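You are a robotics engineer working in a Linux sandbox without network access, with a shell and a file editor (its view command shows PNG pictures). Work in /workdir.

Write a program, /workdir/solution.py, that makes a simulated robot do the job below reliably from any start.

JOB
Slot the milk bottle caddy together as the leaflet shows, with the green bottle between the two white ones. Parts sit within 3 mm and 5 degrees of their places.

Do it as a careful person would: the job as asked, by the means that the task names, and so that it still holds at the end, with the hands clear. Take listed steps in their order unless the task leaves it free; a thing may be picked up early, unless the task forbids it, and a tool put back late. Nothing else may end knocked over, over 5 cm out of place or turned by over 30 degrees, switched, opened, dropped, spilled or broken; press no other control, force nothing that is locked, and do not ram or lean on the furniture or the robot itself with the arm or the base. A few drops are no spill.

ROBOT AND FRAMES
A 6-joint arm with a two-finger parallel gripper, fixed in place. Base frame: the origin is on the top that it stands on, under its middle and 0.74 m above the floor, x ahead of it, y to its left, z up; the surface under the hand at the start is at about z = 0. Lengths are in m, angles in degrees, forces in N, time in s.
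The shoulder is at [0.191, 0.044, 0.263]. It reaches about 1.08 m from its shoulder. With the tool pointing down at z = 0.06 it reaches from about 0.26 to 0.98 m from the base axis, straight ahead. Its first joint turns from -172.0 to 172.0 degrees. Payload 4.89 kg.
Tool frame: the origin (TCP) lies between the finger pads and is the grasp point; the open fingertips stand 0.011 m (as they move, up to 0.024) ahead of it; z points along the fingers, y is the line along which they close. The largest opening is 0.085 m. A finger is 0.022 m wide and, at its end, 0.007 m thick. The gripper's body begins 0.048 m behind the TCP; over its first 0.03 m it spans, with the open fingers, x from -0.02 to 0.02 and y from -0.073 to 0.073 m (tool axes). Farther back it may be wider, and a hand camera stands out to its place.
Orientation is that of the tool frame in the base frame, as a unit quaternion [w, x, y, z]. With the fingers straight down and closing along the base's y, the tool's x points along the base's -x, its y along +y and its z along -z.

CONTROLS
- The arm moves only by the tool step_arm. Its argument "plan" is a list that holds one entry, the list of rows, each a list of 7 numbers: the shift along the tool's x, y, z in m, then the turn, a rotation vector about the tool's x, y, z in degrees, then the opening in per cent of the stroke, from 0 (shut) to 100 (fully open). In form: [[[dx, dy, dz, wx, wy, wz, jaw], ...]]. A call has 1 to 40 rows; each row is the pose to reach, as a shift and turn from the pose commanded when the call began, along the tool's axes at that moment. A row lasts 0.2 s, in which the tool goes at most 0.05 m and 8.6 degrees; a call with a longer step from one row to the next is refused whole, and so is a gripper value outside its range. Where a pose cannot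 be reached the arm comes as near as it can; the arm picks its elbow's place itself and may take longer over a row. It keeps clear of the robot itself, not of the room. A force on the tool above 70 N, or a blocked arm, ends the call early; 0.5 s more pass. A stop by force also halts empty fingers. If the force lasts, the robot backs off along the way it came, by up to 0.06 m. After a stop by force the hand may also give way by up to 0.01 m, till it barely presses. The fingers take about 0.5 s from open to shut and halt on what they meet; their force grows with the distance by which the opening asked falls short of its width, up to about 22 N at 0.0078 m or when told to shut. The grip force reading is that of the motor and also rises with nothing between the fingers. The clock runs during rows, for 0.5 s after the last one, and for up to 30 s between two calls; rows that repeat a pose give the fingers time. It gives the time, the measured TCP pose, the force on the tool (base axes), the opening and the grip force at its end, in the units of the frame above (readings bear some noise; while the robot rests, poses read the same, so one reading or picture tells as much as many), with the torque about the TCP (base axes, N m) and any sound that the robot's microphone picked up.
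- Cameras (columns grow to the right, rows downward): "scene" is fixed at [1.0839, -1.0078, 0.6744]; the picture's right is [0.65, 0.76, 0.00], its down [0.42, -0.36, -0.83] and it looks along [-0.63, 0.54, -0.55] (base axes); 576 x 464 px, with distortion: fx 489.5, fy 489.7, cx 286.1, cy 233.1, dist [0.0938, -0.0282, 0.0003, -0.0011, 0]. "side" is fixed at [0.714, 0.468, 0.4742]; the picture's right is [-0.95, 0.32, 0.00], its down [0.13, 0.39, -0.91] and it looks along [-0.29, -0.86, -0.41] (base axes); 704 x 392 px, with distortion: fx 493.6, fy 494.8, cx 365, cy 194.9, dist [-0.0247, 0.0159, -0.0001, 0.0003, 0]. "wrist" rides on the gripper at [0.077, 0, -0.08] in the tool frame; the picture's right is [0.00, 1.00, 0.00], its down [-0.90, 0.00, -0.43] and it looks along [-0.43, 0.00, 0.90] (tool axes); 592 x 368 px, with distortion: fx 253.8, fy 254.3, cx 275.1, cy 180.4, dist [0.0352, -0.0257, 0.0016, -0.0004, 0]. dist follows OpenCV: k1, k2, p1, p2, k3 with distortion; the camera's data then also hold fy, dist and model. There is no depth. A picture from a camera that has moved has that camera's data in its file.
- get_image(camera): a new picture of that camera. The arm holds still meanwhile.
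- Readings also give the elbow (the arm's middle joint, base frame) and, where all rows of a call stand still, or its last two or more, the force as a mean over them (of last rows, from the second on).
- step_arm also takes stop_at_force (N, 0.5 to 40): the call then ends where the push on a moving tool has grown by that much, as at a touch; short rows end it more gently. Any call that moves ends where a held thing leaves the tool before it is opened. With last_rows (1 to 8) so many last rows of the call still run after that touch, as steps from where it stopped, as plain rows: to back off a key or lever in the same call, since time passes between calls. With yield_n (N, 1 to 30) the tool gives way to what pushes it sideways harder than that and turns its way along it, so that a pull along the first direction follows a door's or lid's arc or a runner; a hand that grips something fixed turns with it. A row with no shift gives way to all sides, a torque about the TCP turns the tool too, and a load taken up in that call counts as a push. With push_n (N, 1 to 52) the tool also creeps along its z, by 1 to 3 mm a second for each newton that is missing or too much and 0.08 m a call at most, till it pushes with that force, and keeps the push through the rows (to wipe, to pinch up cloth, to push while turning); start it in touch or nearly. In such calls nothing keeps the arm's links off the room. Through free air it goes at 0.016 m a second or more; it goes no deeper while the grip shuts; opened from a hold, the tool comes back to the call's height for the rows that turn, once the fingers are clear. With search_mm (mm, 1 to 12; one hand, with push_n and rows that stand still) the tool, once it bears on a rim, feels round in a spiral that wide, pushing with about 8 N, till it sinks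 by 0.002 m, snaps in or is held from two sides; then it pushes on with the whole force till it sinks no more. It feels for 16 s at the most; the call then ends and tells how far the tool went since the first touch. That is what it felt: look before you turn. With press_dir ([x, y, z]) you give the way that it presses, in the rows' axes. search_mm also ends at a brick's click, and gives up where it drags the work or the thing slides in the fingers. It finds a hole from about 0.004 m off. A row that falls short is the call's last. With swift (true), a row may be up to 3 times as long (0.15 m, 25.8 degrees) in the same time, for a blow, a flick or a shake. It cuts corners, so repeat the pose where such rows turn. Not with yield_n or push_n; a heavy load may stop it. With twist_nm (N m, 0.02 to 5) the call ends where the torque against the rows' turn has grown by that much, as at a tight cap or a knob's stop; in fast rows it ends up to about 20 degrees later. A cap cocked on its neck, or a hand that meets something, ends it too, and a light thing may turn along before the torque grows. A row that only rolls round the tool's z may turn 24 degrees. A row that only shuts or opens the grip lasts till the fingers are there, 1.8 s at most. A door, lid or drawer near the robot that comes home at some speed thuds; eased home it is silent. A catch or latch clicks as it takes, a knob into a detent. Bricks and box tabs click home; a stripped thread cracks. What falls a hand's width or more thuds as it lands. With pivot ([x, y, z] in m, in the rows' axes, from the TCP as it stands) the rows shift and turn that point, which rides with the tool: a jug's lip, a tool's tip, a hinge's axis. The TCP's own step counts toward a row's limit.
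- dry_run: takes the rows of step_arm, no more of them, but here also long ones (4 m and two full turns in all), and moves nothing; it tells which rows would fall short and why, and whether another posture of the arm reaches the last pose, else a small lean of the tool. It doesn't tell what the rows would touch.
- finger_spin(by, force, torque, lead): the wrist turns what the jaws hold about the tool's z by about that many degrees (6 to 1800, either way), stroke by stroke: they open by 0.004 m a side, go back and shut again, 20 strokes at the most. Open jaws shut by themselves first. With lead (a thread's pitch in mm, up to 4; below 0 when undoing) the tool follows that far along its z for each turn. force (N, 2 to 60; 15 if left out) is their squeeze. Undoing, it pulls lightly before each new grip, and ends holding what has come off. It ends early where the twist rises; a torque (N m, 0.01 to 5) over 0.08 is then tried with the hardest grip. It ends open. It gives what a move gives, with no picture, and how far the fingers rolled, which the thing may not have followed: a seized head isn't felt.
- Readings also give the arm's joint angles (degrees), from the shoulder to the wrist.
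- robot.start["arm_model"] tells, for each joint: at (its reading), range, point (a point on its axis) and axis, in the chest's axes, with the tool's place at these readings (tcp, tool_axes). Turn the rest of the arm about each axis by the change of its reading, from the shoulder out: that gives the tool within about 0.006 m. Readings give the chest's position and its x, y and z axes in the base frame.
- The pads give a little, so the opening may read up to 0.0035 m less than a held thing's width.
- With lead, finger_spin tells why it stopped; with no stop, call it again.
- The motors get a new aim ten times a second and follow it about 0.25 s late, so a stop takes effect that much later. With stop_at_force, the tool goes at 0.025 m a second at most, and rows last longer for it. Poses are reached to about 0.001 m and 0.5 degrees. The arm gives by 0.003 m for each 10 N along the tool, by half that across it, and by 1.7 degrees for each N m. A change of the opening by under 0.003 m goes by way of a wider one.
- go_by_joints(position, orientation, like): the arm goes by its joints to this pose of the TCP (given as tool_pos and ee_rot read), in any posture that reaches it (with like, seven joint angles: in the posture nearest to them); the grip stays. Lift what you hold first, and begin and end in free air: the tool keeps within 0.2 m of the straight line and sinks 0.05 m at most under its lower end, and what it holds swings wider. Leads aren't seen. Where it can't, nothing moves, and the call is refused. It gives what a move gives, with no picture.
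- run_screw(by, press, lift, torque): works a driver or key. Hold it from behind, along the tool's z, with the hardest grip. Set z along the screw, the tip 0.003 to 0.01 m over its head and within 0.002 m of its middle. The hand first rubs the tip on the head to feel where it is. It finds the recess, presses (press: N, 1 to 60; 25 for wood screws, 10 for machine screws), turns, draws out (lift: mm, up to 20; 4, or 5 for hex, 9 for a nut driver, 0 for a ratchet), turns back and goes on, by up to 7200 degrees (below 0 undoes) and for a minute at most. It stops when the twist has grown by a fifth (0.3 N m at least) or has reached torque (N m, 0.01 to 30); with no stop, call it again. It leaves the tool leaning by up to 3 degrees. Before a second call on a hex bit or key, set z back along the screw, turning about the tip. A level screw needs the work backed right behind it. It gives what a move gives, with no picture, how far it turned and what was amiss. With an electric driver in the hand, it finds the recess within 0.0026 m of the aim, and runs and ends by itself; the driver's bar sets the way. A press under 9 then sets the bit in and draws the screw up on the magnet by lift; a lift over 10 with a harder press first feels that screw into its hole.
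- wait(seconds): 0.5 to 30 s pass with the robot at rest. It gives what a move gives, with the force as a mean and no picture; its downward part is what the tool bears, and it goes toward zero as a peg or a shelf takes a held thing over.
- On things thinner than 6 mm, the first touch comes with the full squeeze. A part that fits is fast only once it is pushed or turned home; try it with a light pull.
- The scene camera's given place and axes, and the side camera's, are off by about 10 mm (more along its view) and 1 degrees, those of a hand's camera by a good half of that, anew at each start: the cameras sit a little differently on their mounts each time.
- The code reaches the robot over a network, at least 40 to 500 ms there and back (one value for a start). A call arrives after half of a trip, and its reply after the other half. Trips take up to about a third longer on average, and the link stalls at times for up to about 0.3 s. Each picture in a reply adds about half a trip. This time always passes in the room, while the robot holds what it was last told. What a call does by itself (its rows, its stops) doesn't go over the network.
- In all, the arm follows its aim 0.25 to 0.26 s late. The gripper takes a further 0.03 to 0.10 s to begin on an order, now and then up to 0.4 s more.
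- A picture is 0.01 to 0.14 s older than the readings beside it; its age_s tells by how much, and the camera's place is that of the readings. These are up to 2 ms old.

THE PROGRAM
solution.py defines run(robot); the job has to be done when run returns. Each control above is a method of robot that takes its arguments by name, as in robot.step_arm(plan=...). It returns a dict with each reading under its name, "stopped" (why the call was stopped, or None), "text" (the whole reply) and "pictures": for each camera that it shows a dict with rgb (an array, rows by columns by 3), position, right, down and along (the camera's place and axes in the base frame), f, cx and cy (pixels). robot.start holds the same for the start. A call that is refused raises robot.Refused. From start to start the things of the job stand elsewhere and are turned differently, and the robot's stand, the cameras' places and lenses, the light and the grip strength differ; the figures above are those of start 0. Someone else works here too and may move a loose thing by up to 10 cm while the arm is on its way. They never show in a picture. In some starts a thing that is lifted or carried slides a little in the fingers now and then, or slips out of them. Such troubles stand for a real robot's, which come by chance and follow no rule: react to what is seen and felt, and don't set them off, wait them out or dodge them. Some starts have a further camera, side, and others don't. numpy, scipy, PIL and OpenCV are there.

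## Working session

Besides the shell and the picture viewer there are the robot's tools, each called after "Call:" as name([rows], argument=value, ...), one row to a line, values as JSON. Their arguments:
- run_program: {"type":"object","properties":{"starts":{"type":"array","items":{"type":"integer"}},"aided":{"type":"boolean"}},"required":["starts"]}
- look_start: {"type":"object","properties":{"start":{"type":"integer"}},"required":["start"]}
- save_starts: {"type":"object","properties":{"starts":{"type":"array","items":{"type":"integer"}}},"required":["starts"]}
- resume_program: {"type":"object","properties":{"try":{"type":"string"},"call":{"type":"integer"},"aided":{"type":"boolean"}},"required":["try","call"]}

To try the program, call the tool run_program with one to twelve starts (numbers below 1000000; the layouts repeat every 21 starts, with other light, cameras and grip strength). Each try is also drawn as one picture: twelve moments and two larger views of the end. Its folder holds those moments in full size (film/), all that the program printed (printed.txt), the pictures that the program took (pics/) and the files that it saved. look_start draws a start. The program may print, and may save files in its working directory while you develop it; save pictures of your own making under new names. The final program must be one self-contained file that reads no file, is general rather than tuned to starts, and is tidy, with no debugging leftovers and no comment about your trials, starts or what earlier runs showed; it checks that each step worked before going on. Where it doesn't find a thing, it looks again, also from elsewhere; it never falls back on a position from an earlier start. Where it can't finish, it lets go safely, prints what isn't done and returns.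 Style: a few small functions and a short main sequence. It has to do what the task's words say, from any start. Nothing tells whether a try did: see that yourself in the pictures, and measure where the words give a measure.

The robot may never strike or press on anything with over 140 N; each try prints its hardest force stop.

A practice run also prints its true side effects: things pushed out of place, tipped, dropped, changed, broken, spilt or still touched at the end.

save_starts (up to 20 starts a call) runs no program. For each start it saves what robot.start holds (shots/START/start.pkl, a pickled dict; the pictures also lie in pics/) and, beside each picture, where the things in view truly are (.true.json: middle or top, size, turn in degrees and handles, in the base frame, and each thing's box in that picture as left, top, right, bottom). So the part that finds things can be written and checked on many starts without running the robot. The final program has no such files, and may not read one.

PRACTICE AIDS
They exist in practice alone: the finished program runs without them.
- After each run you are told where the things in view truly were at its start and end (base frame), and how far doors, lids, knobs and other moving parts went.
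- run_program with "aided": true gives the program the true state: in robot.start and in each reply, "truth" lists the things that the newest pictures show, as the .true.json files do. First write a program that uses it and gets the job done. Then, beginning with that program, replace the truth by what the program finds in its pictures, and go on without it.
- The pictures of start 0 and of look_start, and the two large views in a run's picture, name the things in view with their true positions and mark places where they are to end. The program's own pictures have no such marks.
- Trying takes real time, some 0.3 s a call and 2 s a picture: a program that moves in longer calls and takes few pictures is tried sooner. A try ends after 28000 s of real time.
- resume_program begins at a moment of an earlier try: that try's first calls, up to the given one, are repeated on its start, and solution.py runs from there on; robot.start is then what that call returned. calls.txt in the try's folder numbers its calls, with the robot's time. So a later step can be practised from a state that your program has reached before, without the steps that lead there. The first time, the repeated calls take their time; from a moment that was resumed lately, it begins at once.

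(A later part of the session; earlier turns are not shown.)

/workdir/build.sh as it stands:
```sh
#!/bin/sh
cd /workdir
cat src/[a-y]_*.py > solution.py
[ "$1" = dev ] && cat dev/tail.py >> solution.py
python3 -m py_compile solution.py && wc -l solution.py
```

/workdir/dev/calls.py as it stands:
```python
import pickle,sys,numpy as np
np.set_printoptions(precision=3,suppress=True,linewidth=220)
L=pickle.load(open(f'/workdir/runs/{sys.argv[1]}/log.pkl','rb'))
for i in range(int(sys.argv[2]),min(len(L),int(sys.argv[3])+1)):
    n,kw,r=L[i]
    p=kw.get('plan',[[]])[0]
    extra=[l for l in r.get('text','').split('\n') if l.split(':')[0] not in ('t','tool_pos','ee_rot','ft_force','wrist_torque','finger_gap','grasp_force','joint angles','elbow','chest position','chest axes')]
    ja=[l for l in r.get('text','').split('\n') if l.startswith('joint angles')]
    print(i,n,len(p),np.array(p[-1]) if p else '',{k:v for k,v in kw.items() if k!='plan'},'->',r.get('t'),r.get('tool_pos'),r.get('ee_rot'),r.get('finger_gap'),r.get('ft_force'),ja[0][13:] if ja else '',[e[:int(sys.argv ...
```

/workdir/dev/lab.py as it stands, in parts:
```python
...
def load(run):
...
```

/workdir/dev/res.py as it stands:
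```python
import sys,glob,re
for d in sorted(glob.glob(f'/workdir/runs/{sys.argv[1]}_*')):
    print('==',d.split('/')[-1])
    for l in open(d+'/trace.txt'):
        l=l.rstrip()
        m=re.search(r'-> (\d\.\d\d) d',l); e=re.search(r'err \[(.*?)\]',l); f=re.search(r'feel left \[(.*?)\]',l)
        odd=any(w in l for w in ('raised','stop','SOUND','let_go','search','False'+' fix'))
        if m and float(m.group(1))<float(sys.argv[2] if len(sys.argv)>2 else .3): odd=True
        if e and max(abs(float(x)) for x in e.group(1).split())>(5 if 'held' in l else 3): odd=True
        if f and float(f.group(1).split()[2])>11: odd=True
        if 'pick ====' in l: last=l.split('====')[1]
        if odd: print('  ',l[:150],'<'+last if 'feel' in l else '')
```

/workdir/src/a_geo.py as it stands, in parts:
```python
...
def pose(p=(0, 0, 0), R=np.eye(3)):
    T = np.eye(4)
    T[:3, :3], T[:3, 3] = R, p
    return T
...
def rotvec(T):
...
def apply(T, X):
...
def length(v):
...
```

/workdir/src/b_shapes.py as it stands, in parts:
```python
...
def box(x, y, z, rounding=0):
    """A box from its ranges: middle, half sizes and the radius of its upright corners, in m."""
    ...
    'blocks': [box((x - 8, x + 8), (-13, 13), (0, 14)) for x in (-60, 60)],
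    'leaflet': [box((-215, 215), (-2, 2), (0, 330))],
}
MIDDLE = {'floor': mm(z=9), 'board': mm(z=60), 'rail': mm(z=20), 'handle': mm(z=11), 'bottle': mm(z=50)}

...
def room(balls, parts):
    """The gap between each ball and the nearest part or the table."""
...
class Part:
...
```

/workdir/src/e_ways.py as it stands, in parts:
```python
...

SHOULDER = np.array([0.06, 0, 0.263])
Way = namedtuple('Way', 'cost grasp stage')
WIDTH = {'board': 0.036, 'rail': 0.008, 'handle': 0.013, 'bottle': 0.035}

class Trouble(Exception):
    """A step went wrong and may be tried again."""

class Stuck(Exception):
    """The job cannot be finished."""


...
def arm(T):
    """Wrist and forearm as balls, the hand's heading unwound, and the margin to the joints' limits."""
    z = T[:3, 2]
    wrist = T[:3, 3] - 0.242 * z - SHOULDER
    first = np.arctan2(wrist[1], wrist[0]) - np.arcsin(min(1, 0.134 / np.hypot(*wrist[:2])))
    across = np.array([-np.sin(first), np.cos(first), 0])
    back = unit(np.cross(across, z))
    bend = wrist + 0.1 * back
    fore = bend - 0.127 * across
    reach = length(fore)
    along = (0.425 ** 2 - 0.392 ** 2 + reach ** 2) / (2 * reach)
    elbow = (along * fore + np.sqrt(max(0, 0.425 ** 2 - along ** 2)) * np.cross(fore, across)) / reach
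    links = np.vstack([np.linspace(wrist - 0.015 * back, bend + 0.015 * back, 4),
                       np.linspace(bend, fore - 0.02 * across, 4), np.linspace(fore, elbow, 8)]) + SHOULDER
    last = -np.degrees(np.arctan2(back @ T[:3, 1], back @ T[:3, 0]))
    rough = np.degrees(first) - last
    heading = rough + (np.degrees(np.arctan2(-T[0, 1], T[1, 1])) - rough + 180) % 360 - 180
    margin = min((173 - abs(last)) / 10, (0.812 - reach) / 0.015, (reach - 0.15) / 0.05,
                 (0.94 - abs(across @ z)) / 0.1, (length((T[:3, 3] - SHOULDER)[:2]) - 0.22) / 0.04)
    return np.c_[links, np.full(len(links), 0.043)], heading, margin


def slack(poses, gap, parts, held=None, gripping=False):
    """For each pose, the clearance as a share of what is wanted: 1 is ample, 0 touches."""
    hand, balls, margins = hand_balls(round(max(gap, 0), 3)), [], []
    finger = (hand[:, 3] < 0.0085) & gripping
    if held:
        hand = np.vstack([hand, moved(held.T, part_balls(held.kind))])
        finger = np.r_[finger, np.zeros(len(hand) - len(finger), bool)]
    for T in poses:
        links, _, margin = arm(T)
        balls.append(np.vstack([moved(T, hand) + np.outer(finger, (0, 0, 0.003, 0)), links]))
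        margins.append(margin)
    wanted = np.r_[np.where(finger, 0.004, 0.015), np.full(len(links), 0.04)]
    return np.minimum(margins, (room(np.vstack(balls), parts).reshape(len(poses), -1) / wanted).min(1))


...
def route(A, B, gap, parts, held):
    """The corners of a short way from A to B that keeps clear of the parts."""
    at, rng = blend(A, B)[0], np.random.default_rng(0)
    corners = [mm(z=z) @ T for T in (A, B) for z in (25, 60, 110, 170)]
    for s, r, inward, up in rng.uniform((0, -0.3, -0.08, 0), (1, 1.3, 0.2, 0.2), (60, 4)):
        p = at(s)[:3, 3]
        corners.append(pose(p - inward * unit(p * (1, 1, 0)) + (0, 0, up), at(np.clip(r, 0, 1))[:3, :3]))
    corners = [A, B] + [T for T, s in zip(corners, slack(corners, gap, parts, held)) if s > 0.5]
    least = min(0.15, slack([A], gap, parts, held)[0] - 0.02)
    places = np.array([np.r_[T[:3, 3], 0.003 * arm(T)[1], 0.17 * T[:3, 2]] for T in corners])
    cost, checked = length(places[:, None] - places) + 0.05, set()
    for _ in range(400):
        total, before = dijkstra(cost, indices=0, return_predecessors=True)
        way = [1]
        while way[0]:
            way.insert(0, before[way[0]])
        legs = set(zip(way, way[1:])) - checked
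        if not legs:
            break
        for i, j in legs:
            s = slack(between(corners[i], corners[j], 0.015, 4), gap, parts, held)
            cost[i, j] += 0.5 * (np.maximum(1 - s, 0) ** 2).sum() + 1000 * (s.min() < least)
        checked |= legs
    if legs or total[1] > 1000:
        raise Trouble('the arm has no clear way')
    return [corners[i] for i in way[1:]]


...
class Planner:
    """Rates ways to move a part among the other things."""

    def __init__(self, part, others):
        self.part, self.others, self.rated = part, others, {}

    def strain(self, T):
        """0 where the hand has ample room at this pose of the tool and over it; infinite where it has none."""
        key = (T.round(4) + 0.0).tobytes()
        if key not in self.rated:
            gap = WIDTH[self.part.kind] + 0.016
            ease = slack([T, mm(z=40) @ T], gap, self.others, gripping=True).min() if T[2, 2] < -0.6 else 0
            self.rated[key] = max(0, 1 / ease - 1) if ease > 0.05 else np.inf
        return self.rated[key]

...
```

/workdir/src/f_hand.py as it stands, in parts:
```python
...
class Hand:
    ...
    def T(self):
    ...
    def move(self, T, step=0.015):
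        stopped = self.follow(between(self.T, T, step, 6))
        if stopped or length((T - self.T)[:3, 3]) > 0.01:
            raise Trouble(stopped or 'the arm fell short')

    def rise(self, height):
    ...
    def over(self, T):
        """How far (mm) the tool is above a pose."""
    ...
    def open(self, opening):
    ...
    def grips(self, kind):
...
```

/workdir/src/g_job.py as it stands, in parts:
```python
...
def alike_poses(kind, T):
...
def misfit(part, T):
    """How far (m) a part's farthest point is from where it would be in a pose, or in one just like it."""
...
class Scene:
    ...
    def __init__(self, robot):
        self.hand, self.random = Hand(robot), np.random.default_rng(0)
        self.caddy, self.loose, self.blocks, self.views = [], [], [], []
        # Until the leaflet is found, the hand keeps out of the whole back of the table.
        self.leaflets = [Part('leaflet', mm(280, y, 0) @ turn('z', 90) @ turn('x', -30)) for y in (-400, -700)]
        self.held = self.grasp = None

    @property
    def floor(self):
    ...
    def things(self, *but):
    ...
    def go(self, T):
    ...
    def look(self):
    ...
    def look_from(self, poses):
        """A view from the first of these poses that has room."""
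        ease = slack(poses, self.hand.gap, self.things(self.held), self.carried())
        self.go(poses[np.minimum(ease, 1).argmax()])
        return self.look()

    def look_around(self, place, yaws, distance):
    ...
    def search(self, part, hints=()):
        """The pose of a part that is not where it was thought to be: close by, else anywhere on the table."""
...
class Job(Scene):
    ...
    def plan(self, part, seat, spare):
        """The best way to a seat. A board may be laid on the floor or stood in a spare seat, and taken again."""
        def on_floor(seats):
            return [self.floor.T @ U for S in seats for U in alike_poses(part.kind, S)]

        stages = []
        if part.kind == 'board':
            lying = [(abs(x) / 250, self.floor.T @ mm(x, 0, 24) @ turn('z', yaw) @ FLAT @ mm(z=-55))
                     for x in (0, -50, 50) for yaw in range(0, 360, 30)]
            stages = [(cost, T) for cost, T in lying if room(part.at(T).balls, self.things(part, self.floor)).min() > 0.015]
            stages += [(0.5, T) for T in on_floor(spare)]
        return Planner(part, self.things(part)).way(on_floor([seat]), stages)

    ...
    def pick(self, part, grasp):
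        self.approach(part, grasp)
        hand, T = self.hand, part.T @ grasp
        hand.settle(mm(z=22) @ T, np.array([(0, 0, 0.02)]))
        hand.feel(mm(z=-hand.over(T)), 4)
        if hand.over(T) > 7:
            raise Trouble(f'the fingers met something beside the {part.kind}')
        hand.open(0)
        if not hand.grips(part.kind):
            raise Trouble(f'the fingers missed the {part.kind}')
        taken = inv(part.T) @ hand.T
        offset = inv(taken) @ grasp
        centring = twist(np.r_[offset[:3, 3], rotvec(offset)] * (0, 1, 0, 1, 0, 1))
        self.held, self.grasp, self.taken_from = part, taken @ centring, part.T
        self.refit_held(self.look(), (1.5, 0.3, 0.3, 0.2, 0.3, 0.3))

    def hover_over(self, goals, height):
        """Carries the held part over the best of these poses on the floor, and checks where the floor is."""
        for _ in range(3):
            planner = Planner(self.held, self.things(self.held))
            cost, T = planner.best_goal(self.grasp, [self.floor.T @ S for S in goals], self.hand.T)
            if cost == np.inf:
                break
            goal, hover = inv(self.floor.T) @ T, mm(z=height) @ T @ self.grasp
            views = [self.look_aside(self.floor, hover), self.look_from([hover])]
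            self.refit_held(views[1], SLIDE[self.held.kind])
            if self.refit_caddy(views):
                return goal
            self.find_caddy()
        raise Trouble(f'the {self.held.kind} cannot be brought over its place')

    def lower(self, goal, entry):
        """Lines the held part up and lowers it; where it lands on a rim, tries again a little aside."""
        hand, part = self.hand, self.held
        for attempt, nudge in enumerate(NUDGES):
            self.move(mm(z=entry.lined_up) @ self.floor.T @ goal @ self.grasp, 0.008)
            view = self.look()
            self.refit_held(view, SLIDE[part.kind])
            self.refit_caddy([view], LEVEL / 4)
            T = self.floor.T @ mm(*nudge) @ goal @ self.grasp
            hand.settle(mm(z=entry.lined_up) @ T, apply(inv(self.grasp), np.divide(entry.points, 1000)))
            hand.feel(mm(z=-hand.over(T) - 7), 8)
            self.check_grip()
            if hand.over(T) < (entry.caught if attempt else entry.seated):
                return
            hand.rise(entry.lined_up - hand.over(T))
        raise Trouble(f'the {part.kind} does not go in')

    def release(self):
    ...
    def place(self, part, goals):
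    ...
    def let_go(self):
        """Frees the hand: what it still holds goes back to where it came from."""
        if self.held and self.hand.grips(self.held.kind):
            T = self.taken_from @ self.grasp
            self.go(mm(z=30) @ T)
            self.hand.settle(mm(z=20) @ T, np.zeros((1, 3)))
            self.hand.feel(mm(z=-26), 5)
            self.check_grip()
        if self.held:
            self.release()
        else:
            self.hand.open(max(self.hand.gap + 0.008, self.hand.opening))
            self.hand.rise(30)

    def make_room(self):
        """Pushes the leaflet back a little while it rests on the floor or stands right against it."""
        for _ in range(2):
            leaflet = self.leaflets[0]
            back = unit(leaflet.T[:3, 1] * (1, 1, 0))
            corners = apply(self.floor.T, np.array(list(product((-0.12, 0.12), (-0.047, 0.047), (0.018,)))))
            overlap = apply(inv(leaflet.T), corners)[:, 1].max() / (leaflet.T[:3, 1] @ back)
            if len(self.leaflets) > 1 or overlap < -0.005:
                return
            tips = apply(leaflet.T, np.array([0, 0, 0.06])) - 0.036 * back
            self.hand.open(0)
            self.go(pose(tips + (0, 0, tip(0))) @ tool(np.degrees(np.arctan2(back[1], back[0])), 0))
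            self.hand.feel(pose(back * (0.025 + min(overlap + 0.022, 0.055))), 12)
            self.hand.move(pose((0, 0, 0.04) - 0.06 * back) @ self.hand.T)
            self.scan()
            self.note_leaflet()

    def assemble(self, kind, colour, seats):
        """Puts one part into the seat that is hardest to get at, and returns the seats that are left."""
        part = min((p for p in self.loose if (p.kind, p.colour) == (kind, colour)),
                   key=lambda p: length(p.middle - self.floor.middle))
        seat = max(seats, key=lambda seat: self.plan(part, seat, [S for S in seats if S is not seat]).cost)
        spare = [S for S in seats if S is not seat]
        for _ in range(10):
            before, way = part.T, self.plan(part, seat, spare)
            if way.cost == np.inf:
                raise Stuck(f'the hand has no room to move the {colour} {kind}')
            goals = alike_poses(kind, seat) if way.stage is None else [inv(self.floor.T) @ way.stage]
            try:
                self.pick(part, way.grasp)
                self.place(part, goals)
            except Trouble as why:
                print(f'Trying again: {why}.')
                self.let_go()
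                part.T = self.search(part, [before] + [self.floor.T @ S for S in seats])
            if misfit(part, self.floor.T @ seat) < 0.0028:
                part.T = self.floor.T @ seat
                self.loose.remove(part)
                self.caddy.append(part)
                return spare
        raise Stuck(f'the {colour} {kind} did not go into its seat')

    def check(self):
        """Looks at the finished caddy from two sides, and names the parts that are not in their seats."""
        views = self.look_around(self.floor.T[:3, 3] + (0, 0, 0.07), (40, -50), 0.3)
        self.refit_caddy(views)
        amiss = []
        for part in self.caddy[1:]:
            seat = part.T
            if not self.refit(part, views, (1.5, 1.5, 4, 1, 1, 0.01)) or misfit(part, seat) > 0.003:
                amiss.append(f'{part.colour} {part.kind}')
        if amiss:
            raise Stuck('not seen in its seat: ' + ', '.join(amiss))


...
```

```bash
cd /workdir && python3 - <<'EOF'
import re
def sub(f,a,b):
    s=open(f).read(); assert s.count(a)==1,(f,a,s.count(a)); open(f,'w').write(s.replace(a,b))
sub('src/b_shapes.py',"""    'leaflet': [box((-215, 215), (-2, 2), (0, 330))],
""","""    'leaflet': [box((-215, 215), (-2, 2), (0, 330))],
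    'stand': [box((-200, 175), (-225, 225), (0, 120)), box((-165, -35), (-235, -105), (0, 1500), 65)],
""")
sub('src/e_ways.py',"""SHOULDER = np.array([0.06, 0, 0.263])
""","""SHOULDER = np.array([0.06, 0, 0.263])
STAND = Part('stand', np.eye(4))
""")
sub('src/e_ways.py','''class Stuck(Exception):''','''class NoWay(Trouble):
    """The arm cannot get to a pose."""


class Stuck(Exception):''')
sub('src/e_ways.py',"""    margin = min((173 - abs(last)) / 10, (0.812 - reach) / 0.015, (reach - 0.15) / 0.05,
                 (0.94 - abs(across @ z)) / 0.1, (length((T[:3, 3] - SHOULDER)[:2]) - 0.22) / 0.04)
""","""    upper = np.linspace(SHOULDER, SHOULDER + elbow, 8) + 0.138 * across
    apart = min(length(upper - T[:3, 3]).min() - 0.16, length(upper - apply(T, MOUNT[:3, 3])).min() - 0.11, reach - 0.165)
    margin = min((173 - abs(last)) / 10, (0.812 - reach) / 0.015, (0.94 - abs(across @ z)) / 0.1, apart / 0.04)
""")
sub('src/e_ways.py',"room(np.vstack(balls), parts)","room(np.vstack(balls), parts + [STAND])")
sub('src/e_ways.py',"raise Trouble('the arm has no clear way')","raise NoWay('the arm has no clear way')")
sub('src/e_ways.py','''    """Rates ways to move a part among the other things."""

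    def __init__(self, part, others):
        self.part, self.others, self.rated = part, others, {}
''','''    """Rates ways to move a part among the other things, shunning poses of the tool that have failed."""

    def __init__(self, part, others, failed):
        self.part, self.others, self.failed, self.rated = part, others, failed, {}
''')
sub('src/e_ways.py',"""            self.rated[key] = max(0, 1 / ease - 1) if ease > 0.05 else np.inf
""","""            failures = sum(length((T - F)[:3, 3]) < 0.015 and length(rotvec(inv(F) @ T)) < 0.15 for F in self.failed)
            self.rated[key] = max(0, 1 / ease - 1) + 0.7 * failures if ease > 0.05 else np.inf
""")
sub('src/f_hand.py',"""        if stopped or length((T - self.T)[:3, 3]) > 0.01:
            raise Trouble(stopped or 'the arm fell short')
""","""        if stopped:
            raise Trouble(stopped)
        if length((T - self.T)[:3, 3]) > 0.01:
            raise NoWay('the arm fell short')
""")
sub('src/g_job.py',"""        self.go(poses[np.minimum(ease, 1).argmax()])
        return self.look()
""","""        for best in np.argsort(-np.minimum(ease, 1), kind='stable')[:4]:
            with suppress(NoWay):
                self.go(poses[best])
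                return self.look()
        raise NoWay('the camera cannot be brought into place')
""")
sub('src/g_job.py',"""        self.held = self.grasp = None
""","""        self.held = self.grasp = self.taken_from = None
        self.failed = []
""")
sub('src/g_job.py',"Planner(part, self.things(part)).way","Planner(part, self.things(part), self.failed).way")
sub('src/g_job.py',"Planner(self.held, self.things(self.held))","Planner(self.held, self.things(self.held), self.failed)")
sub('src/g_job.py',"""        if hand.over(T) > 7:
            raise Trouble(f'the fingers met something beside the {part.kind}')
        hand.open(0)
        if not hand.grips(part.kind):
            raise Trouble(f'the fingers missed the {part.kind}')
""","""        if hand.over(T) < 7:
            hand.open(0)
        if not hand.grips(part.kind):
            self.failed.append(T)
            raise Trouble(f'the fingers did not get round the {part.kind}')
""")
sub('src/g_job.py',"""        raise Trouble(f'the {part.kind} does not go in')
""","""        self.failed.append(T)
        raise Trouble(f'the {part.kind} does not go in')
""")
sub('src/g_job.py',"min(overlap + 0.022, 0.055)","min(overlap + 0.014, 0.04)")
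s=open('src/g_job.py').read()
a=s.index("    def assemble("); b=s.index("    def check(")
s=s[:a]+'''    def transfer(self, part, seat, spare):
        """Makes the next move of a part on the way to its seat."""
        way = self.plan(part, seat, spare)
        if way.cost == np.inf:
            raise Stuck(f'the hand has no room to move the {part.colour} {part.kind}')
        try:
            self.pick(part, way.grasp)
        except NoWay:
            self.failed.append(part.T @ way.grasp)
            raise
        self.place(part, alike_poses(part.kind, seat) if way.stage is None else [inv(self.floor.T) @ way.stage])

    def assemble(self, kind, colour, seats):
        """Puts one part into the seat that is hardest to get at, and returns the seats that are left."""
        part = min((p for p in self.loose if (p.kind, p.colour) == (kind, colour)),
                   key=lambda p: length(p.middle - self.floor.middle))
        seat = max(seats, key=lambda seat: self.plan(part, seat, [S for S in seats if S is not seat]).cost)
        spare, lost = [S for S in seats if S is not seat], False
        for _ in range(20):
            try:
                if lost:
                    self.let_go()
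                    part.T, lost = self.search(part, [before] + [self.floor.T @ S for S in seats]), False
                else:
                    before = part.T
                    self.transfer(part, seat, spare)
            except Trouble as why:
                print(f'Trying again: {why}.')
                lost = True
            if not lost and misfit(part, self.floor.T @ seat) < 0.0028:
                part.T = self.floor.T @ seat
                self.loose.remove(part)
                self.caddy.append(part)
                return spare
        raise Stuck(f'the {colour} {kind} did not go into its seat')

'''+s[b:]
s=s.replace("""            self.hand.open(max(self.hand.gap + 0.008, self.hand.opening))
            self.hand.rise(30)
""","""            self.hand.open(max(self.hand.gap + 0.008, self.hand.opening))
            with suppress(NoWay):
                self.hand.rise(30)
""")
open('src/g_job.py','w').write(s)
EOF
cat > /tmp/d3.py <<'EOF'
exec(open('/workdir/dev/lab.py').read())
good,bad=pickle.load(open('/tmp/gb.pkl','rb'))
print(slack(bad,0.085,[]).round(2).tolist()); s=slack([T for T in good if T[2,3]>.1],0.085,[]); print((s<.15).mean(),(s<1).mean())
EOF
python3 /tmp/d3.py; cat /tmp/t7.py; OMP_NUM_THREADS=1 timeout 500 python3 /tmp/t7.py 2>&1 | tail -30
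```

```text
[-0.57, -0.18, -0.01, -0.17, -0.42, -1.43, -0.25, -0.64, -0.37, -0.21, -0.45, -0.81, -0.12, -0.22, -0.29, -0.32, -1.58, -0.78, -0.89, -1.22]
0.006202290076335878 0.07729007633587787
exec(open('/workdir/dev/lab.py').read())
import json
class R: start={'ee_rot':[0,0,1,0],'tool_pos':[.4,-.4,.3],'finger_gap':.085}
def layout(s):
    th={}
    for f in glob.glob(f'/workdir/shots/{s}/pics/*.true.json'):
        for t in json.load(open(f))['things']: th[(t['name'],tuple(t['centre']))]=t
    P=[p for p in map(from_truth,th.values()) if p]
    for p in P:
        if p.kind=='leaflet' and s: p.T=p.T@mm(0,-3,-3)@turn('x',6)
    return P
if __name__=='__main__':
  for s in eval(sys.argv[1]):
    P=layout(s); j=Job(R); j.caddy=[p for p in P if p.kind=='floor']; j.leaflets=[p for p in P if p.kind=='leaflet']; j.loose=[p for p in P if p.kind not in('floor','leaflet')]
    j.blocks=[Part('blocks',p.T) for p in j.loose if p.kind=='rail']; H=sight((.41,-.48,0),tool(0,0),.42); out=[]; t0=time.time()
    def go(T,gap,held=None,part=None):
        global H
        try: w=route(H,T,gap,j.things(part),held); m=min(slack(between(a,b,.015,4),gap,j.things(part),held).min() for a,b in zip([H]+w,w))
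        except Trouble: w=[]; m=-9
        H=T; return f'{m:.1f}'
    for kind,col,seats in STEPS:
        while seats:
            part=min([p for p in j.loose if (p.kind,p.colour)==(kind,col)],key=lambda p:length(p.middle-j.floor.middle))
            seat = max(seats, key=lambda seat: j.plan(part, seat, [S for S in seats if S is not seat]).cost); spare=[S for S in seats if S is not seat]
            while True:
                w=j.plan(part,seat,spare)
                if w.cost==np.inf: out.append('STUCK '+kind); break
                G=w.grasp; goals=[j.floor.T@S for S in alike_poses(kind,seat)] if w.stage is None else [w.stage]
                pl=Planner(part,j.things(part)); a=pl.strain(part.T@G); b,T=pl.best_goal(G,goals,part.T@G)
                r1=go(mm(z=45)@part.T@G,WIDTH[kind]+.016); H=mm(z=30)@part.T@G
                ly=abs(T[2,2])<.5
                r2=go(mm(z=35 if ly else ENTRY[kind].hover)@T@G,WIDTH[kind],part.at(inv(G)),part); H=mm(z=45)@T@G; part.T=T
                gi=[i for i,g in enumerate(grasps(kind)) if g[1] is G][0]
                out.append(f'{kind[:3]}{"~" if ly else ""} g{gi} {a:.1f},{b:.1f} [{r1} {r2}]')
                if w.stage is None: break
            seats=spare; j.loose.remove(part); j.caddy.append(part)
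    print(s,len(P),round(time.time()-t0),' | '.join(out))
Traceback (most recent call last):
  File "/tmp/t7.py", line 13, in <module>
    for s in eval(sys.argv[1]):
                  ~~~~~~~~^^^
IndexError: list index out of range
```

```bash
cd /workdir && cp /tmp/t7.py dev/t7.py && sed -i 's/Planner(part,j.things(part))/Planner(part,j.things(part),[])/' dev/t7.py && (OMP_NUM_THREADS=1 timeout 550 python3 dev/t7.py "[1,3,4,5,6,7,8,9,10]" > /tmp/o1 2>&1 & OMP_NUM_THREADS=1 timeout 550 python3 dev/t7.py "[11,12,13,14,15,16,17,18,19]" > /tmp/o2 2>&1; wait); cat /tmp/o1 /tmp/o2 | sed 's/\[1.0 1.0\]//g; s/ 0.0,0.0//g' | cut -c1-330
```

```text
1 10 20 boa~ g0 0.0,0.1 [2.4 1.7] | boa g3 [2.5 1.3] | boa~ g0 0.0,0.1 [1.2 1.9] | boa g3 0.0,0.1 [2.3 1.0] | rai g6 0.0,0.1 [0.9 0.8] | rai g6 0.0,0.1 [0.8 0.8] | bot g0 [1.4 0.5] | bot g0 [1.1 0.5] | bot g19 [1.1 1.1] | han g0 
3 9 17 boa g3 [2.3 1.0] | boa g3 [0.9 1.4] | rai g6 0.0,0.1 [1.1 0.8] | rai g6 0.0,0.1 [0.9 0.8] | bot g0 [1.4 0.5] | bot g0 [1.8 0.5] | bot g29 [0.9 1.1] | han g3 [1.2 1.2]
4 10 17 boa~ g0 0.0,0.1 [1.7 1.3] | boa g3 [2.5 1.3] | boa~ g1 0.0,0.1 [0.8 1.6] | boa g3 [1.9 1.3] | rai g6 0.0,0.1 [1.1 0.8] | rai g6 0.0,0.1 [1.0 0.8] | bot g0 [1.4 0.5] | bot g0 [1.2 0.5] | bot g20 [0.9 1.0] | han g3 [0.9 1.0]
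5 10 18 boa~ g0 0.0,0.1 [1.9 0.8] | boa g3 0.0,0.1 [2.5 1.3] | boa~ g2 0.3,0.1 [0.9 1.1] | boa g3 [2.6 1.3] | rai g6 0.0,0.1 [1.1 0.8] | rai g6 0.0,0.1 [0.8 0.8] | bot g0 [1.0 0.5] | bot g0 [1.6 0.5] | bot g20  | han g0 [1.0 1.1]
6 10 22 boa~ g0 0.0,0.1 [2.6 1.4] | boa g3 [1.9 1.3] | boa~ g2 0.2,0.1 [0.8 1.3] | boa g3 [2.6 1.3] | rai g6 0.0,0.1 [0.8 0.8] | rai g6 0.0,0.1 [1.1 0.8] | bot g0 [1.4 0.5] | bot g31 0.0,0.1 [1.2 0.5] | bot g29 [0.6 1.0] | han g3 [0.9 1.2]
7 10 21 boa~ g0 0.0,0.1 [2.6 1.3] | boa g3 [2.5 1.3] | boa~ g0 0.0,0.1 [1.3 1.2] | boa g3 [2.2 1.3] | rai g6 0.0,0.1 [1.1 0.8] | rai g6 0.0,0.1 [1.1 0.8] | bot g0 [1.4 0.5] | bot g0 [1.0 0.5] | bot g13 [1.7 1.0] | han g3 [1.7 2.0]
8 10 20 boa~ g1 0.0,0.1 [2.6 1.5] | boa g3 0.0,0.1 [1.9 1.3] | boa g4 [0.9 1.2] | boa~ g1 0.0,0.1 [1.0 1.1] | boa g3 [1.9 1.3] | rai g6 0.0,0.1 [0.9 0.8] | rai g6 0.0,0.1 [1.1 0.8] | bot g0 [1.2 0.5] | bot g0 [1.5 0.5] | bot g0 [1.0 0.9] | han g3 [0.8 1.8]
9 9 15 boa g3 [1.9 1.3] | boa g3 0.0,0.1 [1.5 1.1] | rai g6 0.0,0.1 [1.1 0.8] | rai g6 0.0,0.1 [0.8 0.8] | bot g0 [1.3 0.5] | bot g0 [1.6 0.5] | bot g10 [0.7 1.1] | han g0 [1.0 0.9]
10 9 15 boa g3 [2.4 1.2] | boa g3 [1.3 0.8] | rai g7 [1.2 0.8] | rai g6 0.0,0.1 [1.1 0.8] | bot g0 [1.4 0.5] | bot g0 [0.7 0.5] | bot g20 [1.3 0.9] | han g3 [0.9 2.0]
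11 10 19 boa~ g0 [2.6 1.5] | boa g3 [2.5 1.3] | boa~ g0 0.0,0.1 [1.6 1.1] | boa g3 [2.0 1.3] | rai g6 0.0,0.1 [1.1 0.8] | rai g6 0.0,0.1 [1.1 0.8] | bot g0 [1.2 0.5] | bot g0 [1.1 0.5] | bot g0 [0.6 1.1] | han g3 [1.0 1.1]
12 10 25 boa~ g0 0.0,0.1 [2.6 1.6] | boa g3 [2.5 1.3] | boa~ g0 0.0,0.1 [1.4 0.9] | boa g3 [2.3 1.3] | rai g6 0.0,0.1 [0.9 0.8] | rai g6 0.0,0.1 [1.1 0.8] | bot g0 [1.4 0.5] | bot g0 [1.0 0.5] | bot g25  | han g0 [0.8 1.0]
13 9 14 boa g3 [2.4 1.0] | boa g3 [1.5 1.0] | rai g6 0.0,0.1 [0.9 0.8] | rai g6 0.0,0.1 [1.1 0.8] | bot g0 [1.4 0.5] | bot g0 [1.3 0.5] | bot g19 [1.0 0.8] | han g0 [1.4 1.5]
14 10 22 boa~ g0 0.0,0.1 [1.7 1.3] | boa g3 [2.5 1.3] | boa~ g0 0.0,0.1 [0.9 2.1] | boa g3 [2.5 1.3] | rai g7 [1.2 0.8] | rai g7 [1.6 0.8] | bot g0 [1.4 0.5] | bot g0 [1.5 0.5] | bot g19 [1.0 1.1] | han g3 [1.2 0.9]
15 10 18 boa~ g0 [1.7 1.6] | boa g3 [2.5 1.3] | boa~ g0 0.0,0.1 [1.1 1.0] | boa g3 [2.5 1.3] | rai g6 0.0,0.1 [1.1 0.8] | rai g6 0.0,0.1 [0.8 0.8] | bot g0 [1.3 0.5] | bot g0 [1.7 0.5] | bot g19 [1.2 1.1] | han g0 [1.1 1.1]
16 10 16 boa~ g0 0.0,0.1 [2.6 1.2] | boa g3 [2.5 1.3] | boa~ g0 [0.8 1.7] | boa g3 [2.5 1.3] | rai g6 0.0,0.1 [1.1 0.8] | rai g6 0.0,0.1 [0.8 0.7] | bot g0 [0.8 0.5] | bot g0 [1.2 0.5] | bot g19 [1.4 0.9] | han g0 [1.3 1.1]
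17 10 20 boa~ g0 0.0,0.1 [2.6 1.2] | boa g3 [2.5 1.3] | boa~ g0 0.0,0.1 [0.9 1.7] | boa g3 [2.5 1.3] | rai g6 0.0,0.1 [0.6 0.8] | rai g6 0.0,0.1 [1.0 0.8] | bot g0 [1.4 0.5] | bot g0 [1.5 0.5] | bot g19 [1.1 1.0] | han g3 [0.9 2.0]
18 10 18 boa~ g0 0.0,0.1 [1.9 1.8] | boa g3 [2.5 1.3] | boa~ g0 [1.3 1.1] | boa g3 [2.5 1.3] | rai g6 0.0,0.1 [0.9 0.8] | rai g6 0.0,0.1 [0.8 0.8] | bot g0 [1.1 0.5] | bot g0 [0.8 0.5] | bot g20 [1.2 1.0] | han g3 [1.1 1.5]
19 9 15 boa g3 [2.5 0.9] | boa g3 0.2,0.0  | rai g7 0.1,0.0 [1.2 0.8] | rai g6 0.1,0.1 [1.0 0.8] | bot g0 [1.4 0.5] | bot g0 [1.6 0.5] | bot g29  | han g0 0.1,0.0 [1.0 0.9]
```

```bash
cd /workdir && ./build.sh dev
```

```text
1260 solution.py
```

Call:
run_program(starts=[3,8,1,5,6,9], aided=true)

```text
start 3: the program ran to its end; ended at 431 s after 316 calls; force stops 0; side effects: none; picture: runs/012_start3/film.png
truly, at the start (base frame, m): caddy floor middle [0.317, -0.443, 0.009], turned 29.0 degrees; caddy end board middle [0.344, -0.87, 0.01], turned 86.0 degrees; caddy side rail middle [0.418, -0.155, 0.024], turned -174.0 degrees; caddy end board middle [0.352, -0.742, 0.01], turned 86.0 degrees; caddy side rail middle [0.412, -0.095, 0.024], turned -174.0 degrees; caddy handle middle [0.406, -0.041, 0.015], turned -161.0 degrees; white milk bottle middle [0.495, -0.557, 0.05], turned -122.0 degrees; green milk bottle middle [0.498, -0.902, 0.054], turned 176.0 degrees; white milk bottle middle [0.505, -0.72, 0.054], turned 42.0 degrees; caddy rail tray middle [0.416, -0.135, 0.009], turned 96.0 degrees
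truly, at the end (base frame, m): caddy floor middle [0.316, -0.444, 0.009], turned 29.0 degrees; caddy end board middle [0.403, -0.396, 0.079], turned -61.0 degrees; caddy side rail middle [0.332, -0.473, 0.05], turned -151.0 degrees; caddy end board middle [0.229, -0.491, 0.079], turned 119.0 degrees; caddy side rail middle [0.3, -0.414, 0.05], turned -151.0 degrees; caddy handle middle [0.316, -0.444, 0.138], turned -151.0 degrees; white milk bottle middle [0.264, -0.472, 0.056], turned -108.0 degrees; green milk bottle middle [0.316, -0.443, 0.056], turned 169.0 degrees; white milk bottle middle [0.369, -0.414, 0.056], turned 56.0 degrees; caddy board tray middle [0.409, -0.81, 0.007], turned 86.0 degrees; caddy leaflet middle [0.051, -0.502, 0.133], turned 98.0 degrees
The caddy is together.
calls 317 t 431 cpu 45

start 8: the program ran to its end; ended at 497 s after 370 calls; force stops 0; side effects: none; picture: runs/012_start8/film.png
truly, at the start (base frame, m): caddy floor middle [0.265, -0.415, 0.009], turned -88.0 degrees; caddy end board middle [0.281, -0.832, 0.01], turned 90.0 degrees; caddy side rail middle [0.376, -0.09, 0.024], turned 178.0 degrees; caddy end board middle [0.281, -0.704, 0.01], turned 90.0 degrees; caddy side rail middle [0.379, -0.03, 0.024], turned 178.0 degrees; caddy handle middle [0.4, 0.034, 0.015], turned 179.0 degrees; white milk bottle middle [0.382, -0.569, 0.05], turned -127.0 degrees; green milk bottle middle [0.451, -0.774, 0.054], turned 124.0 degrees; white milk bottle middle [0.454, -0.662, 0.054], turned 16.0 degrees; caddy leaflet middle [0.028, -0.5, 0.133], turned 102.0 degrees; caddy board tray middle [0.342, -0.768, 0.007], turned 90.0 degrees
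truly, at the end (base frame, m): caddy floor middle [0.266, -0.415, 0.009], turned -88.0 degrees; caddy end board middle [0.269, -0.514, 0.079], turned -179.0 degrees; caddy side rail middle [0.299, -0.414, 0.05], turned 92.0 degrees; caddy end board middle [0.263, -0.316, 0.079], turned -179.0 degrees; caddy side rail middle [0.233, -0.415, 0.05], turned 92.0 degrees; caddy handle middle [0.266, -0.415, 0.138], turned 92.0 degrees; white milk bottle middle [0.268, -0.475, 0.056], turned -35.0 degrees; green milk bottle middle [0.265, -0.415, 0.056], turned 125.0 degrees; white milk bottle middle [0.264, -0.356, 0.056], turned 107.0 degrees; caddy board tray middle [0.342, -0.768, 0.007], turned 90.0 degrees; caddy leaflet middle [0.028, -0.5, 0.133], turned 102.0 degrees
The caddy is together.
calls 371 t 497 cpu 45

start 1: the program ran to its end; ended at 456 s after 335 calls; force stops 0; side effects: none; picture: runs/012_start1/film.png
truly, at the start (base frame, m): caddy floor middle [0.365, -0.35, 0.009], turned 143.0 degrees; caddy end board middle [0.331, -0.831, 0.01], turned 85.0 degrees; caddy side rail middle [0.405, -0.073, 0.024], turned -172.0 degrees; caddy end board middle [0.342, -0.704, 0.01], turned 85.0 degrees; caddy side rail middle [0.397, -0.013, 0.024], turned -172.0 degrees; caddy handle middle [0.414, -0.14, 0.015], turned -172.0 degrees; white milk bottle middle [0.488, -0.687, 0.054], turned -114.0 degrees; green milk bottle middle [0.46, -0.859, 0.054], turned 22.0 degrees; white milk bottle middle [0.492, -0.782, 0.054], turned 175.0 degrees; caddy leaflet middle [0.053, -0.505, 0.133], turned 94.0 degrees
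truly, at the end (base frame, m): caddy floor middle [0.365, -0.349, 0.009], turned 143.0 degrees; caddy end board middle [0.286, -0.29, 0.079], turned 53.0 degrees; caddy side rail middle [0.345, -0.376, 0.05], turned 143.0 degrees; caddy end board middle [0.444, -0.408, 0.079], turned -127.0 degrees; caddy side rail middle [0.385, -0.322, 0.05], turned 143.0 degrees; caddy handle middle [0.365, -0.349, 0.138], turned 143.0 degrees; white milk bottle middle [0.413, -0.385, 0.056], turned -135.0 degrees; green milk bottle middle [0.365, -0.348, 0.056], turned 16.0 degrees; white milk bottle middle [0.316, -0.314, 0.056], turned 145.0 degrees; caddy board tray middle [0.397, -0.773, 0.007], turned 85.0 degrees; caddy leaflet middle [0.053, -0.505, 0.133], turned 94.0 degrees
The caddy is together.
calls 336 t 456 cpu 44

start 5: the program ran to its end; ended at 580 s after 337 calls; force stops 0; side effects: none; picture: runs/012_start5/film.png
truly, at the start (base frame, m): caddy floor middle [0.401, -0.447, 0.009], turned -15.0 degrees; caddy end board middle [0.359, -0.877, 0.01], turned 95.0 degrees; caddy side rail middle [0.408, -0.135, 0.024], turned 179.0 degrees; caddy end board middle [0.347, -0.75, 0.01], turned 95.0 degrees; caddy side rail middle [0.409, -0.075, 0.024], turned 179.0 degrees; caddy handle middle [0.36, -0.293, 0.011], turned 5.0 degrees; white milk bottle middle [0.449, -0.599, 0.05], turned -161.0 degrees; green milk bottle middle [0.516, -0.883, 0.054], turned -175.0 degrees; white milk bottle middle [0.522, -0.743, 0.054], turned -23.0 degrees; caddy leaflet middle [0.044, -0.493, 0.133], turned 103.0 degrees
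truly, at the end (base frame, m): caddy floor middle [0.4, -0.448, 0.009], turned -15.0 degrees; caddy end board middle [0.305, -0.421, 0.079], turned 75.0 degrees; caddy side rail middle [0.392, -0.48, 0.05], turned 165.0 degrees; caddy end board middle [0.496, -0.474, 0.079], turned -105.0 degrees; caddy side rail middle [0.41, -0.415, 0.05], turned 165.0 degrees; caddy handle middle [0.4, -0.448, 0.138], turned -15.0 degrees; white milk bottle middle [0.458, -0.463, 0.056], turned -160.0 degrees; green milk bottle middle [0.4, -0.448, 0.056], turned 170.0 degrees; white milk bottle middle [0.343, -0.432, 0.056], turned -23.0 degrees; caddy board tray middle [0.414, -0.808, 0.007], turned 95.0 degrees
Trying again: the fingers did not get round the bottle.
The caddy is together.
calls 338 t 580 cpu 47

start 6: the program ran to its end; ended at 449 s after 341 calls; force stops 0; side effects: none; picture: runs/012_start6/film.png
truly, at the start (base frame, m): caddy floor middle [0.323, -0.436, 0.009], turned -111.0 degrees; caddy end board middle [0.31, -0.895, 0.01], turned 91.0 degrees; caddy side rail middle [0.334, -0.106, 0.024], turned 170.0 degrees; caddy end board middle [0.308, -0.767, 0.01], turned 91.0 degrees; caddy side rail middle [0.345, -0.047, 0.024], turned 170.0 degrees; caddy handle middle [0.323, -0.173, 0.015], turned 170.0 degrees; white milk bottle middle [0.464, -0.743, 0.054], turned -179.0 degrees; green milk bottle middle [0.467, -0.913, 0.054], turned -179.0 degrees; white milk bottle middle [0.486, -0.815, 0.054], turned -87.0 degrees; caddy leaflet middle [0.004, -0.441, 0.133], turned 92.0 degrees
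truly, at the end (base frame, m): caddy floor middle [0.323, -0.437, 0.009], turned -111.0 degrees; caddy end board middle [0.358, -0.345, 0.079], turned -21.0 degrees; caddy side rail middle [0.354, -0.45, 0.05], turned -111.0 degrees; caddy end board middle [0.287, -0.53, 0.079], turned 159.0 degrees; caddy side rail middle [0.291, -0.425, 0.05], turned -111.0 degrees; caddy handle middle [0.323, -0.437, 0.138], turned -111.0 degrees; white milk bottle middle [0.301, -0.493, 0.056], turned -121.0 degrees; green milk bottle middle [0.323, -0.437, 0.056], turned -110.0 degrees; white milk bottle middle [0.345, -0.382, 0.056], turned -17.0 degrees; caddy board tray middle [0.37, -0.829, 0.007], turned 91.0 degrees; caddy leaflet middle [0.004, -0.441, 0.133], turned 92.0 degrees
The caddy is together.
calls 342 t 449 cpu 43

start 9: the program ran to its end; ended at 407 s after 247 calls; force stops 0; side effects: none; picture: runs/012_start9/film.png
truly, at the start (base frame, m): caddy floor middle [0.438, -0.421, 0.009], turned -28.0 degrees; caddy end board middle [0.336, -0.799, 0.01], turned 91.0 degrees; caddy side rail middle [0.419, -0.089, 0.024], turned -174.0 degrees; caddy end board middle [0.333, -0.671, 0.01], turned 91.0 degrees; caddy side rail middle [0.413, -0.029, 0.024], turned -174.0 degrees; caddy handle middle [0.457, -0.15, 0.015], turned 170.0 degrees; white milk bottle middle [0.489, -0.646, 0.054], turned -179.0 degrees; green milk bottle middle [0.472, -0.817, 0.054], turned -165.0 degrees; white milk bottle middle [0.491, -0.731, 0.054], turned -179.0 degrees; caddy rail tray middle [0.419, -0.069, 0.009], turned 96.0 degrees
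truly, at the end (base frame, m): caddy floor middle [0.438, -0.422, 0.009], turned -29.0 degrees; caddy end board middle [0.351, -0.375, 0.079], turned 61.0 degrees; caddy side rail middle [0.454, -0.393, 0.05], turned 151.0 degrees; caddy end board middle [0.525, -0.47, 0.079], turned 61.0 degrees; caddy side rail middle [0.422, -0.451, 0.05], turned 151.0 degrees; caddy handle middle [0.457, -0.15, 0.015], turned 170.0 degrees; white milk bottle middle [0.24, -0.546, 0.024], turned -174.0 degrees; green milk bottle middle [0.472, -0.817, 0.054], turned -165.0 degrees; white milk bottle middle [0.491, -0.731, 0.054], turned -179.0 degrees; caddy rail tray middle [0.419, -0.068, 0.009], turned 96.0 degrees
Trying again: stopped in row 7: the held thing left the tool; the commanded pose is now the measured one.
Not finished: the hand has no room to move the white bottle. Still loose: white bottle, white bottle, green bottle, oak handle
calls 248 t 406 cpu 45
```

```bash
cd /workdir; python3 dev/res.py 012; tail -22 runs/012_start9/trace.txt | cut -c1-170; python3 dev/calls.py 012_start9 228 237 160 | cut -c1-420
```

```text
== 012_start1
   [130 198] feel left [ 0.4 -0.2 23.1] r [-0.1 -0.1  0. ] gap 0.036 < walnut board
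   [164 243] refit_held -> 0.58 d[0. 0. 1.] r0.1 rail err [0.1 0.1 5.6] yaw -0.4 tilt 0.1/0 gap 0.0079 
   [170 253] feel left [ 0.9 -0.1 12. ] r [0.1 0.2 0. ] gap 0.0079 < white rail
== 012_start3
== 012_start5
   [154 283] refit_held -> 0.54 d[-0.  -0.1  6.8] r0.0 rail err [-0.1  0.6  8.3] yaw -0.3 tilt 0.2/0 gap 0.008 
   [162 297] feel left [ 0.8 -0.4 15.6] r [-0.4 -0.2 -0.2] gap 0.008 < white rail
   [165 300] refit_held -> 0.56 d[-0. -0.  1.] r0.0 rail err [0.7 0.  9. ] yaw -0.6 tilt 0.3/0 gap 0.008 
   [172 312] feel left [-0.1 -0.3 16.9] r [-0.  -0.1 -0.1] gap 0.008 < white rail
   [215 379] pick raised Trouble('the fingers did not get round the bottle') 
   [215 379] let_go 
   [217 382] search white bottle 
   [223 394] search -> bottle err [ 0.6 -1.2  1.4] yaw 0.0 tilt 0.3/0 
== 012_start6
   [143 192] feel left [ 0.1 -0.2 18.5] r [-0.1 -0.  -0.1] gap 0.0362 < walnut board
   [170 225] refit_held -> 0.50 d[-0.2  0.1  4.6] r0.2 rail err [0.4 0.8 5.1] yaw -0.3 tilt 0.2/0 gap 0.008 
   [172 227] refit_held -> 0.58 d[-0.   0.   1.5] r0.0 rail err [-0.5  1.1  6.3] yaw -0.3 tilt 0.2/0 gap 0.008 
   [179 238] feel left [ 0.5 -0.4 13.5] r [-0.3  0.1  0. ] gap 0.008 < white rail
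   [182 240] refit_held -> 0.49 d[ 0.  -0.  -0.2] r0.0 rail err [-0.3  1.1  6.1] yaw -0.3 tilt 0.3/0 gap 0.008 
   [188 250] feel left [-0.2 -0.9 13.3] r [-0.2  0.   0. ] gap 0.008 < white rail
   [211 276] refit_held -> 0.63 d[-0.   0.   1.5] r0.1 rail err [-0.   0.2  5.7] yaw -0.2 tilt 0.2/0 gap 0.0083 
   [217 286] feel left [-0.4 -0.4 12.7] r [-0.6  0.1 -0.1] gap 0.0083 < white rail
== 012_start8
   [77 119] feel left [ 1.   0.1 18.6] r [ 0.1  0.  -0.1] gap 0.0361 < walnut board
   [83 124] feel left [ 0.5  0.8 18.5] r [-0.1 -0.1  0. ] gap 0.0361 < walnut board
   [91 131] feel left [ 0.3  0.1 18.5] r [-0.1 -0.1  0. ] gap 0.0361 < walnut board
== 012_start9
   [191 312] feel left [-1.1 -0.2 24. ] r [-0.3 -0.2 -0.2] gap 0.008 < white rail
   [220 354]    stop stopped in row 7: the held thing left the tool; the commanded pose is now the measured one [0.8, 0.1, 0.4] 
   [220 354] let_go 
   [222 357] search white bottle 
   [245 398] search -> bottle err [-16.8 295.   19. ] yaw 0.0 tilt 90.2/91 
   [245 398] let_go 
[190 308] settle 2 [-0.2  0.3 -0.1 -0.3  0.1 -1.2]
[191 312] feel left [-1.1 -0.2 24. ] r [-0.3 -0.2 -0.2] gap 0.008
[194 315] refit_held -> 0.55 d[ 0.   0.  -3.2] r0.1 rail err [ 1.4 -1.7  0.7] yaw -0.0 tilt 0.2/4 gap 0.008
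[194 315] refit_caddy -> 0.49 d[ 0.1 -1.7  0. ] r0.1 floor err [-0.1 -1.1  0.1] yaw 0.2 tilt 0.0/0
[197 318] settle 3 [ 0.4  0.3  0.1  0.1 -0.2 -0.4]
[198 325] feel left [0.5 0.3 7.3] r [0.2 0.2 0.1] gap 0.008
[203 330] refit_caddy -> 0.49 d[0.7 0.2 0.1] r0.1 floor err [ 0.5 -0.9  0.2] yaw 0.3 tilt 0.0/0
[203 330] refit -> 0.59 d[-0.2  0.1  0.4] r0.7 rail err [ 0.2 -1.2  0.6] yaw 0.2 tilt 0.7/0
[203 330] plan -> bottle cost 1.00 g[0] stage False
[203 330] plan -> bottle cost 1.00 g[0] stage False
[203 330] plan -> bottle cost 1.00 g[0] stage False
[203 330] pick ==== white bottle
[208 337] refit -> 0.42 d[-0.7  0.7  1. ] r0.4 bottle err [ 0.2 -1.2  0.6] yaw 0.0 tilt 0.2/0
[215 345] settle 7 [-0.5 -0.1  0.4]
[216 348] feel left [ 0.3 -0.9 -0.3] r [-0. -0. -0.] gap 0.0514
[218 350] refit_held -> 0.48 d[-0.2  0.1  0. ] r0.1 bottle err [ 0.  -1.5  1.1] yaw 0.0 tilt 0.4/0 gap 0.0343
[220 354]    stop stopped in row 7: the held thing left the tool; the commanded pose is now the measured one [0.8, 0.1, 0.4]
[220 354] let_go 
[222 357] search white bottle
[245 398] search -> bottle err [-16.8 295.   19. ] yaw 0.0 tilt 90.2/91
[245 398] plan -> bottle cost inf g[0] stage False
[245 398] let_go 
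228 get_image 0  {'camera': 'wrist'} -> None None None None None  
229 step_arm 2 [-0.004 -0.    -0.045  0.    -0.    -0.    55.294] {} -> 374.2 [0.4879, -0.6438, 0.3205] [0.037, 0.479, 0.877, -0.02] 0.0476 [0.4, -0.3, 0.2]  [-66.6, 36.5, 0.0, 61.0, 102.2, 89.2, -9.3] ["joints allow a turn about the tool's z of: [180.0, -160.0]"]
230 step_arm 17 [ -0.03   -0.146  -0.006   3.085  11.113 -87.396  55.294] {} -> 378.4 [0.3807, -0.7485, 0.3295] [-0.074, -0.26, 0.963, -0.019] 0.0476 [0.1, 0.0, 0.1]  [-73.7, 46.5, 0.0, 42.1, 90.6, 98.6, -104.1] ["joints allow a turn about the tool's z of: [280.0, -70.0]"]
231 get_image 0  {'camera': 'wrist'} -> None None None None None  
232 step_arm 6 [-0.154  0.03  -0.02  -1.375  3.757  7.5   55.294] {} -> 380.8 [0.4994, -0.6456, 0.3243] [-0.108, -0.193, 0.975, -0.026] 0.0476 [0.3, 0.5, -0.5]  [-61.7, 42.8, 0.0, 49.2, 91.1, 102.8, -84.1] ["joints allow a turn about the tool's z of: [260.0, -90.0]"]
233 get_image 0  {'camera': 'wrist'} -> None None None None None  
234 step_arm 9 [  0.112   0.039  -0.011 -13.733  17.543  33.255  55.294] {} -> 383.8 [0.3868, -0.6496, 0.3602] [-0.263, 0.11, 0.958, 0.033] 0.0476 [0.4, -0.3, -0.6]  [-66.1, 49.0, 0.0, 32.1, 61.1, 113.9, -48.8] ["joints allow a turn about the tool's z of: [220.0, -120.0]"]
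235 get_image 0  {'camera': 'wrist'} -> None None None None None  
236 step_arm 7 [ -0.032   0.186   0.016   1.925 -24.332  -4.768  55.294] {} -> 386.6 [0.4481, -0.4726, 0.3314] [-0.057, 0.072, 0.996, 0.002] 0.0476 [-0.7, 0.1, -1.0]  [-61.1, 18.5, 0.0, 84.4, 99.1, 95.3, -52.7] ["joints allow a turn about the tool's z of: [220.0, -120.0]"]
237 get_image 0  {'camera': 'wrist'} -> None None None None None  
```

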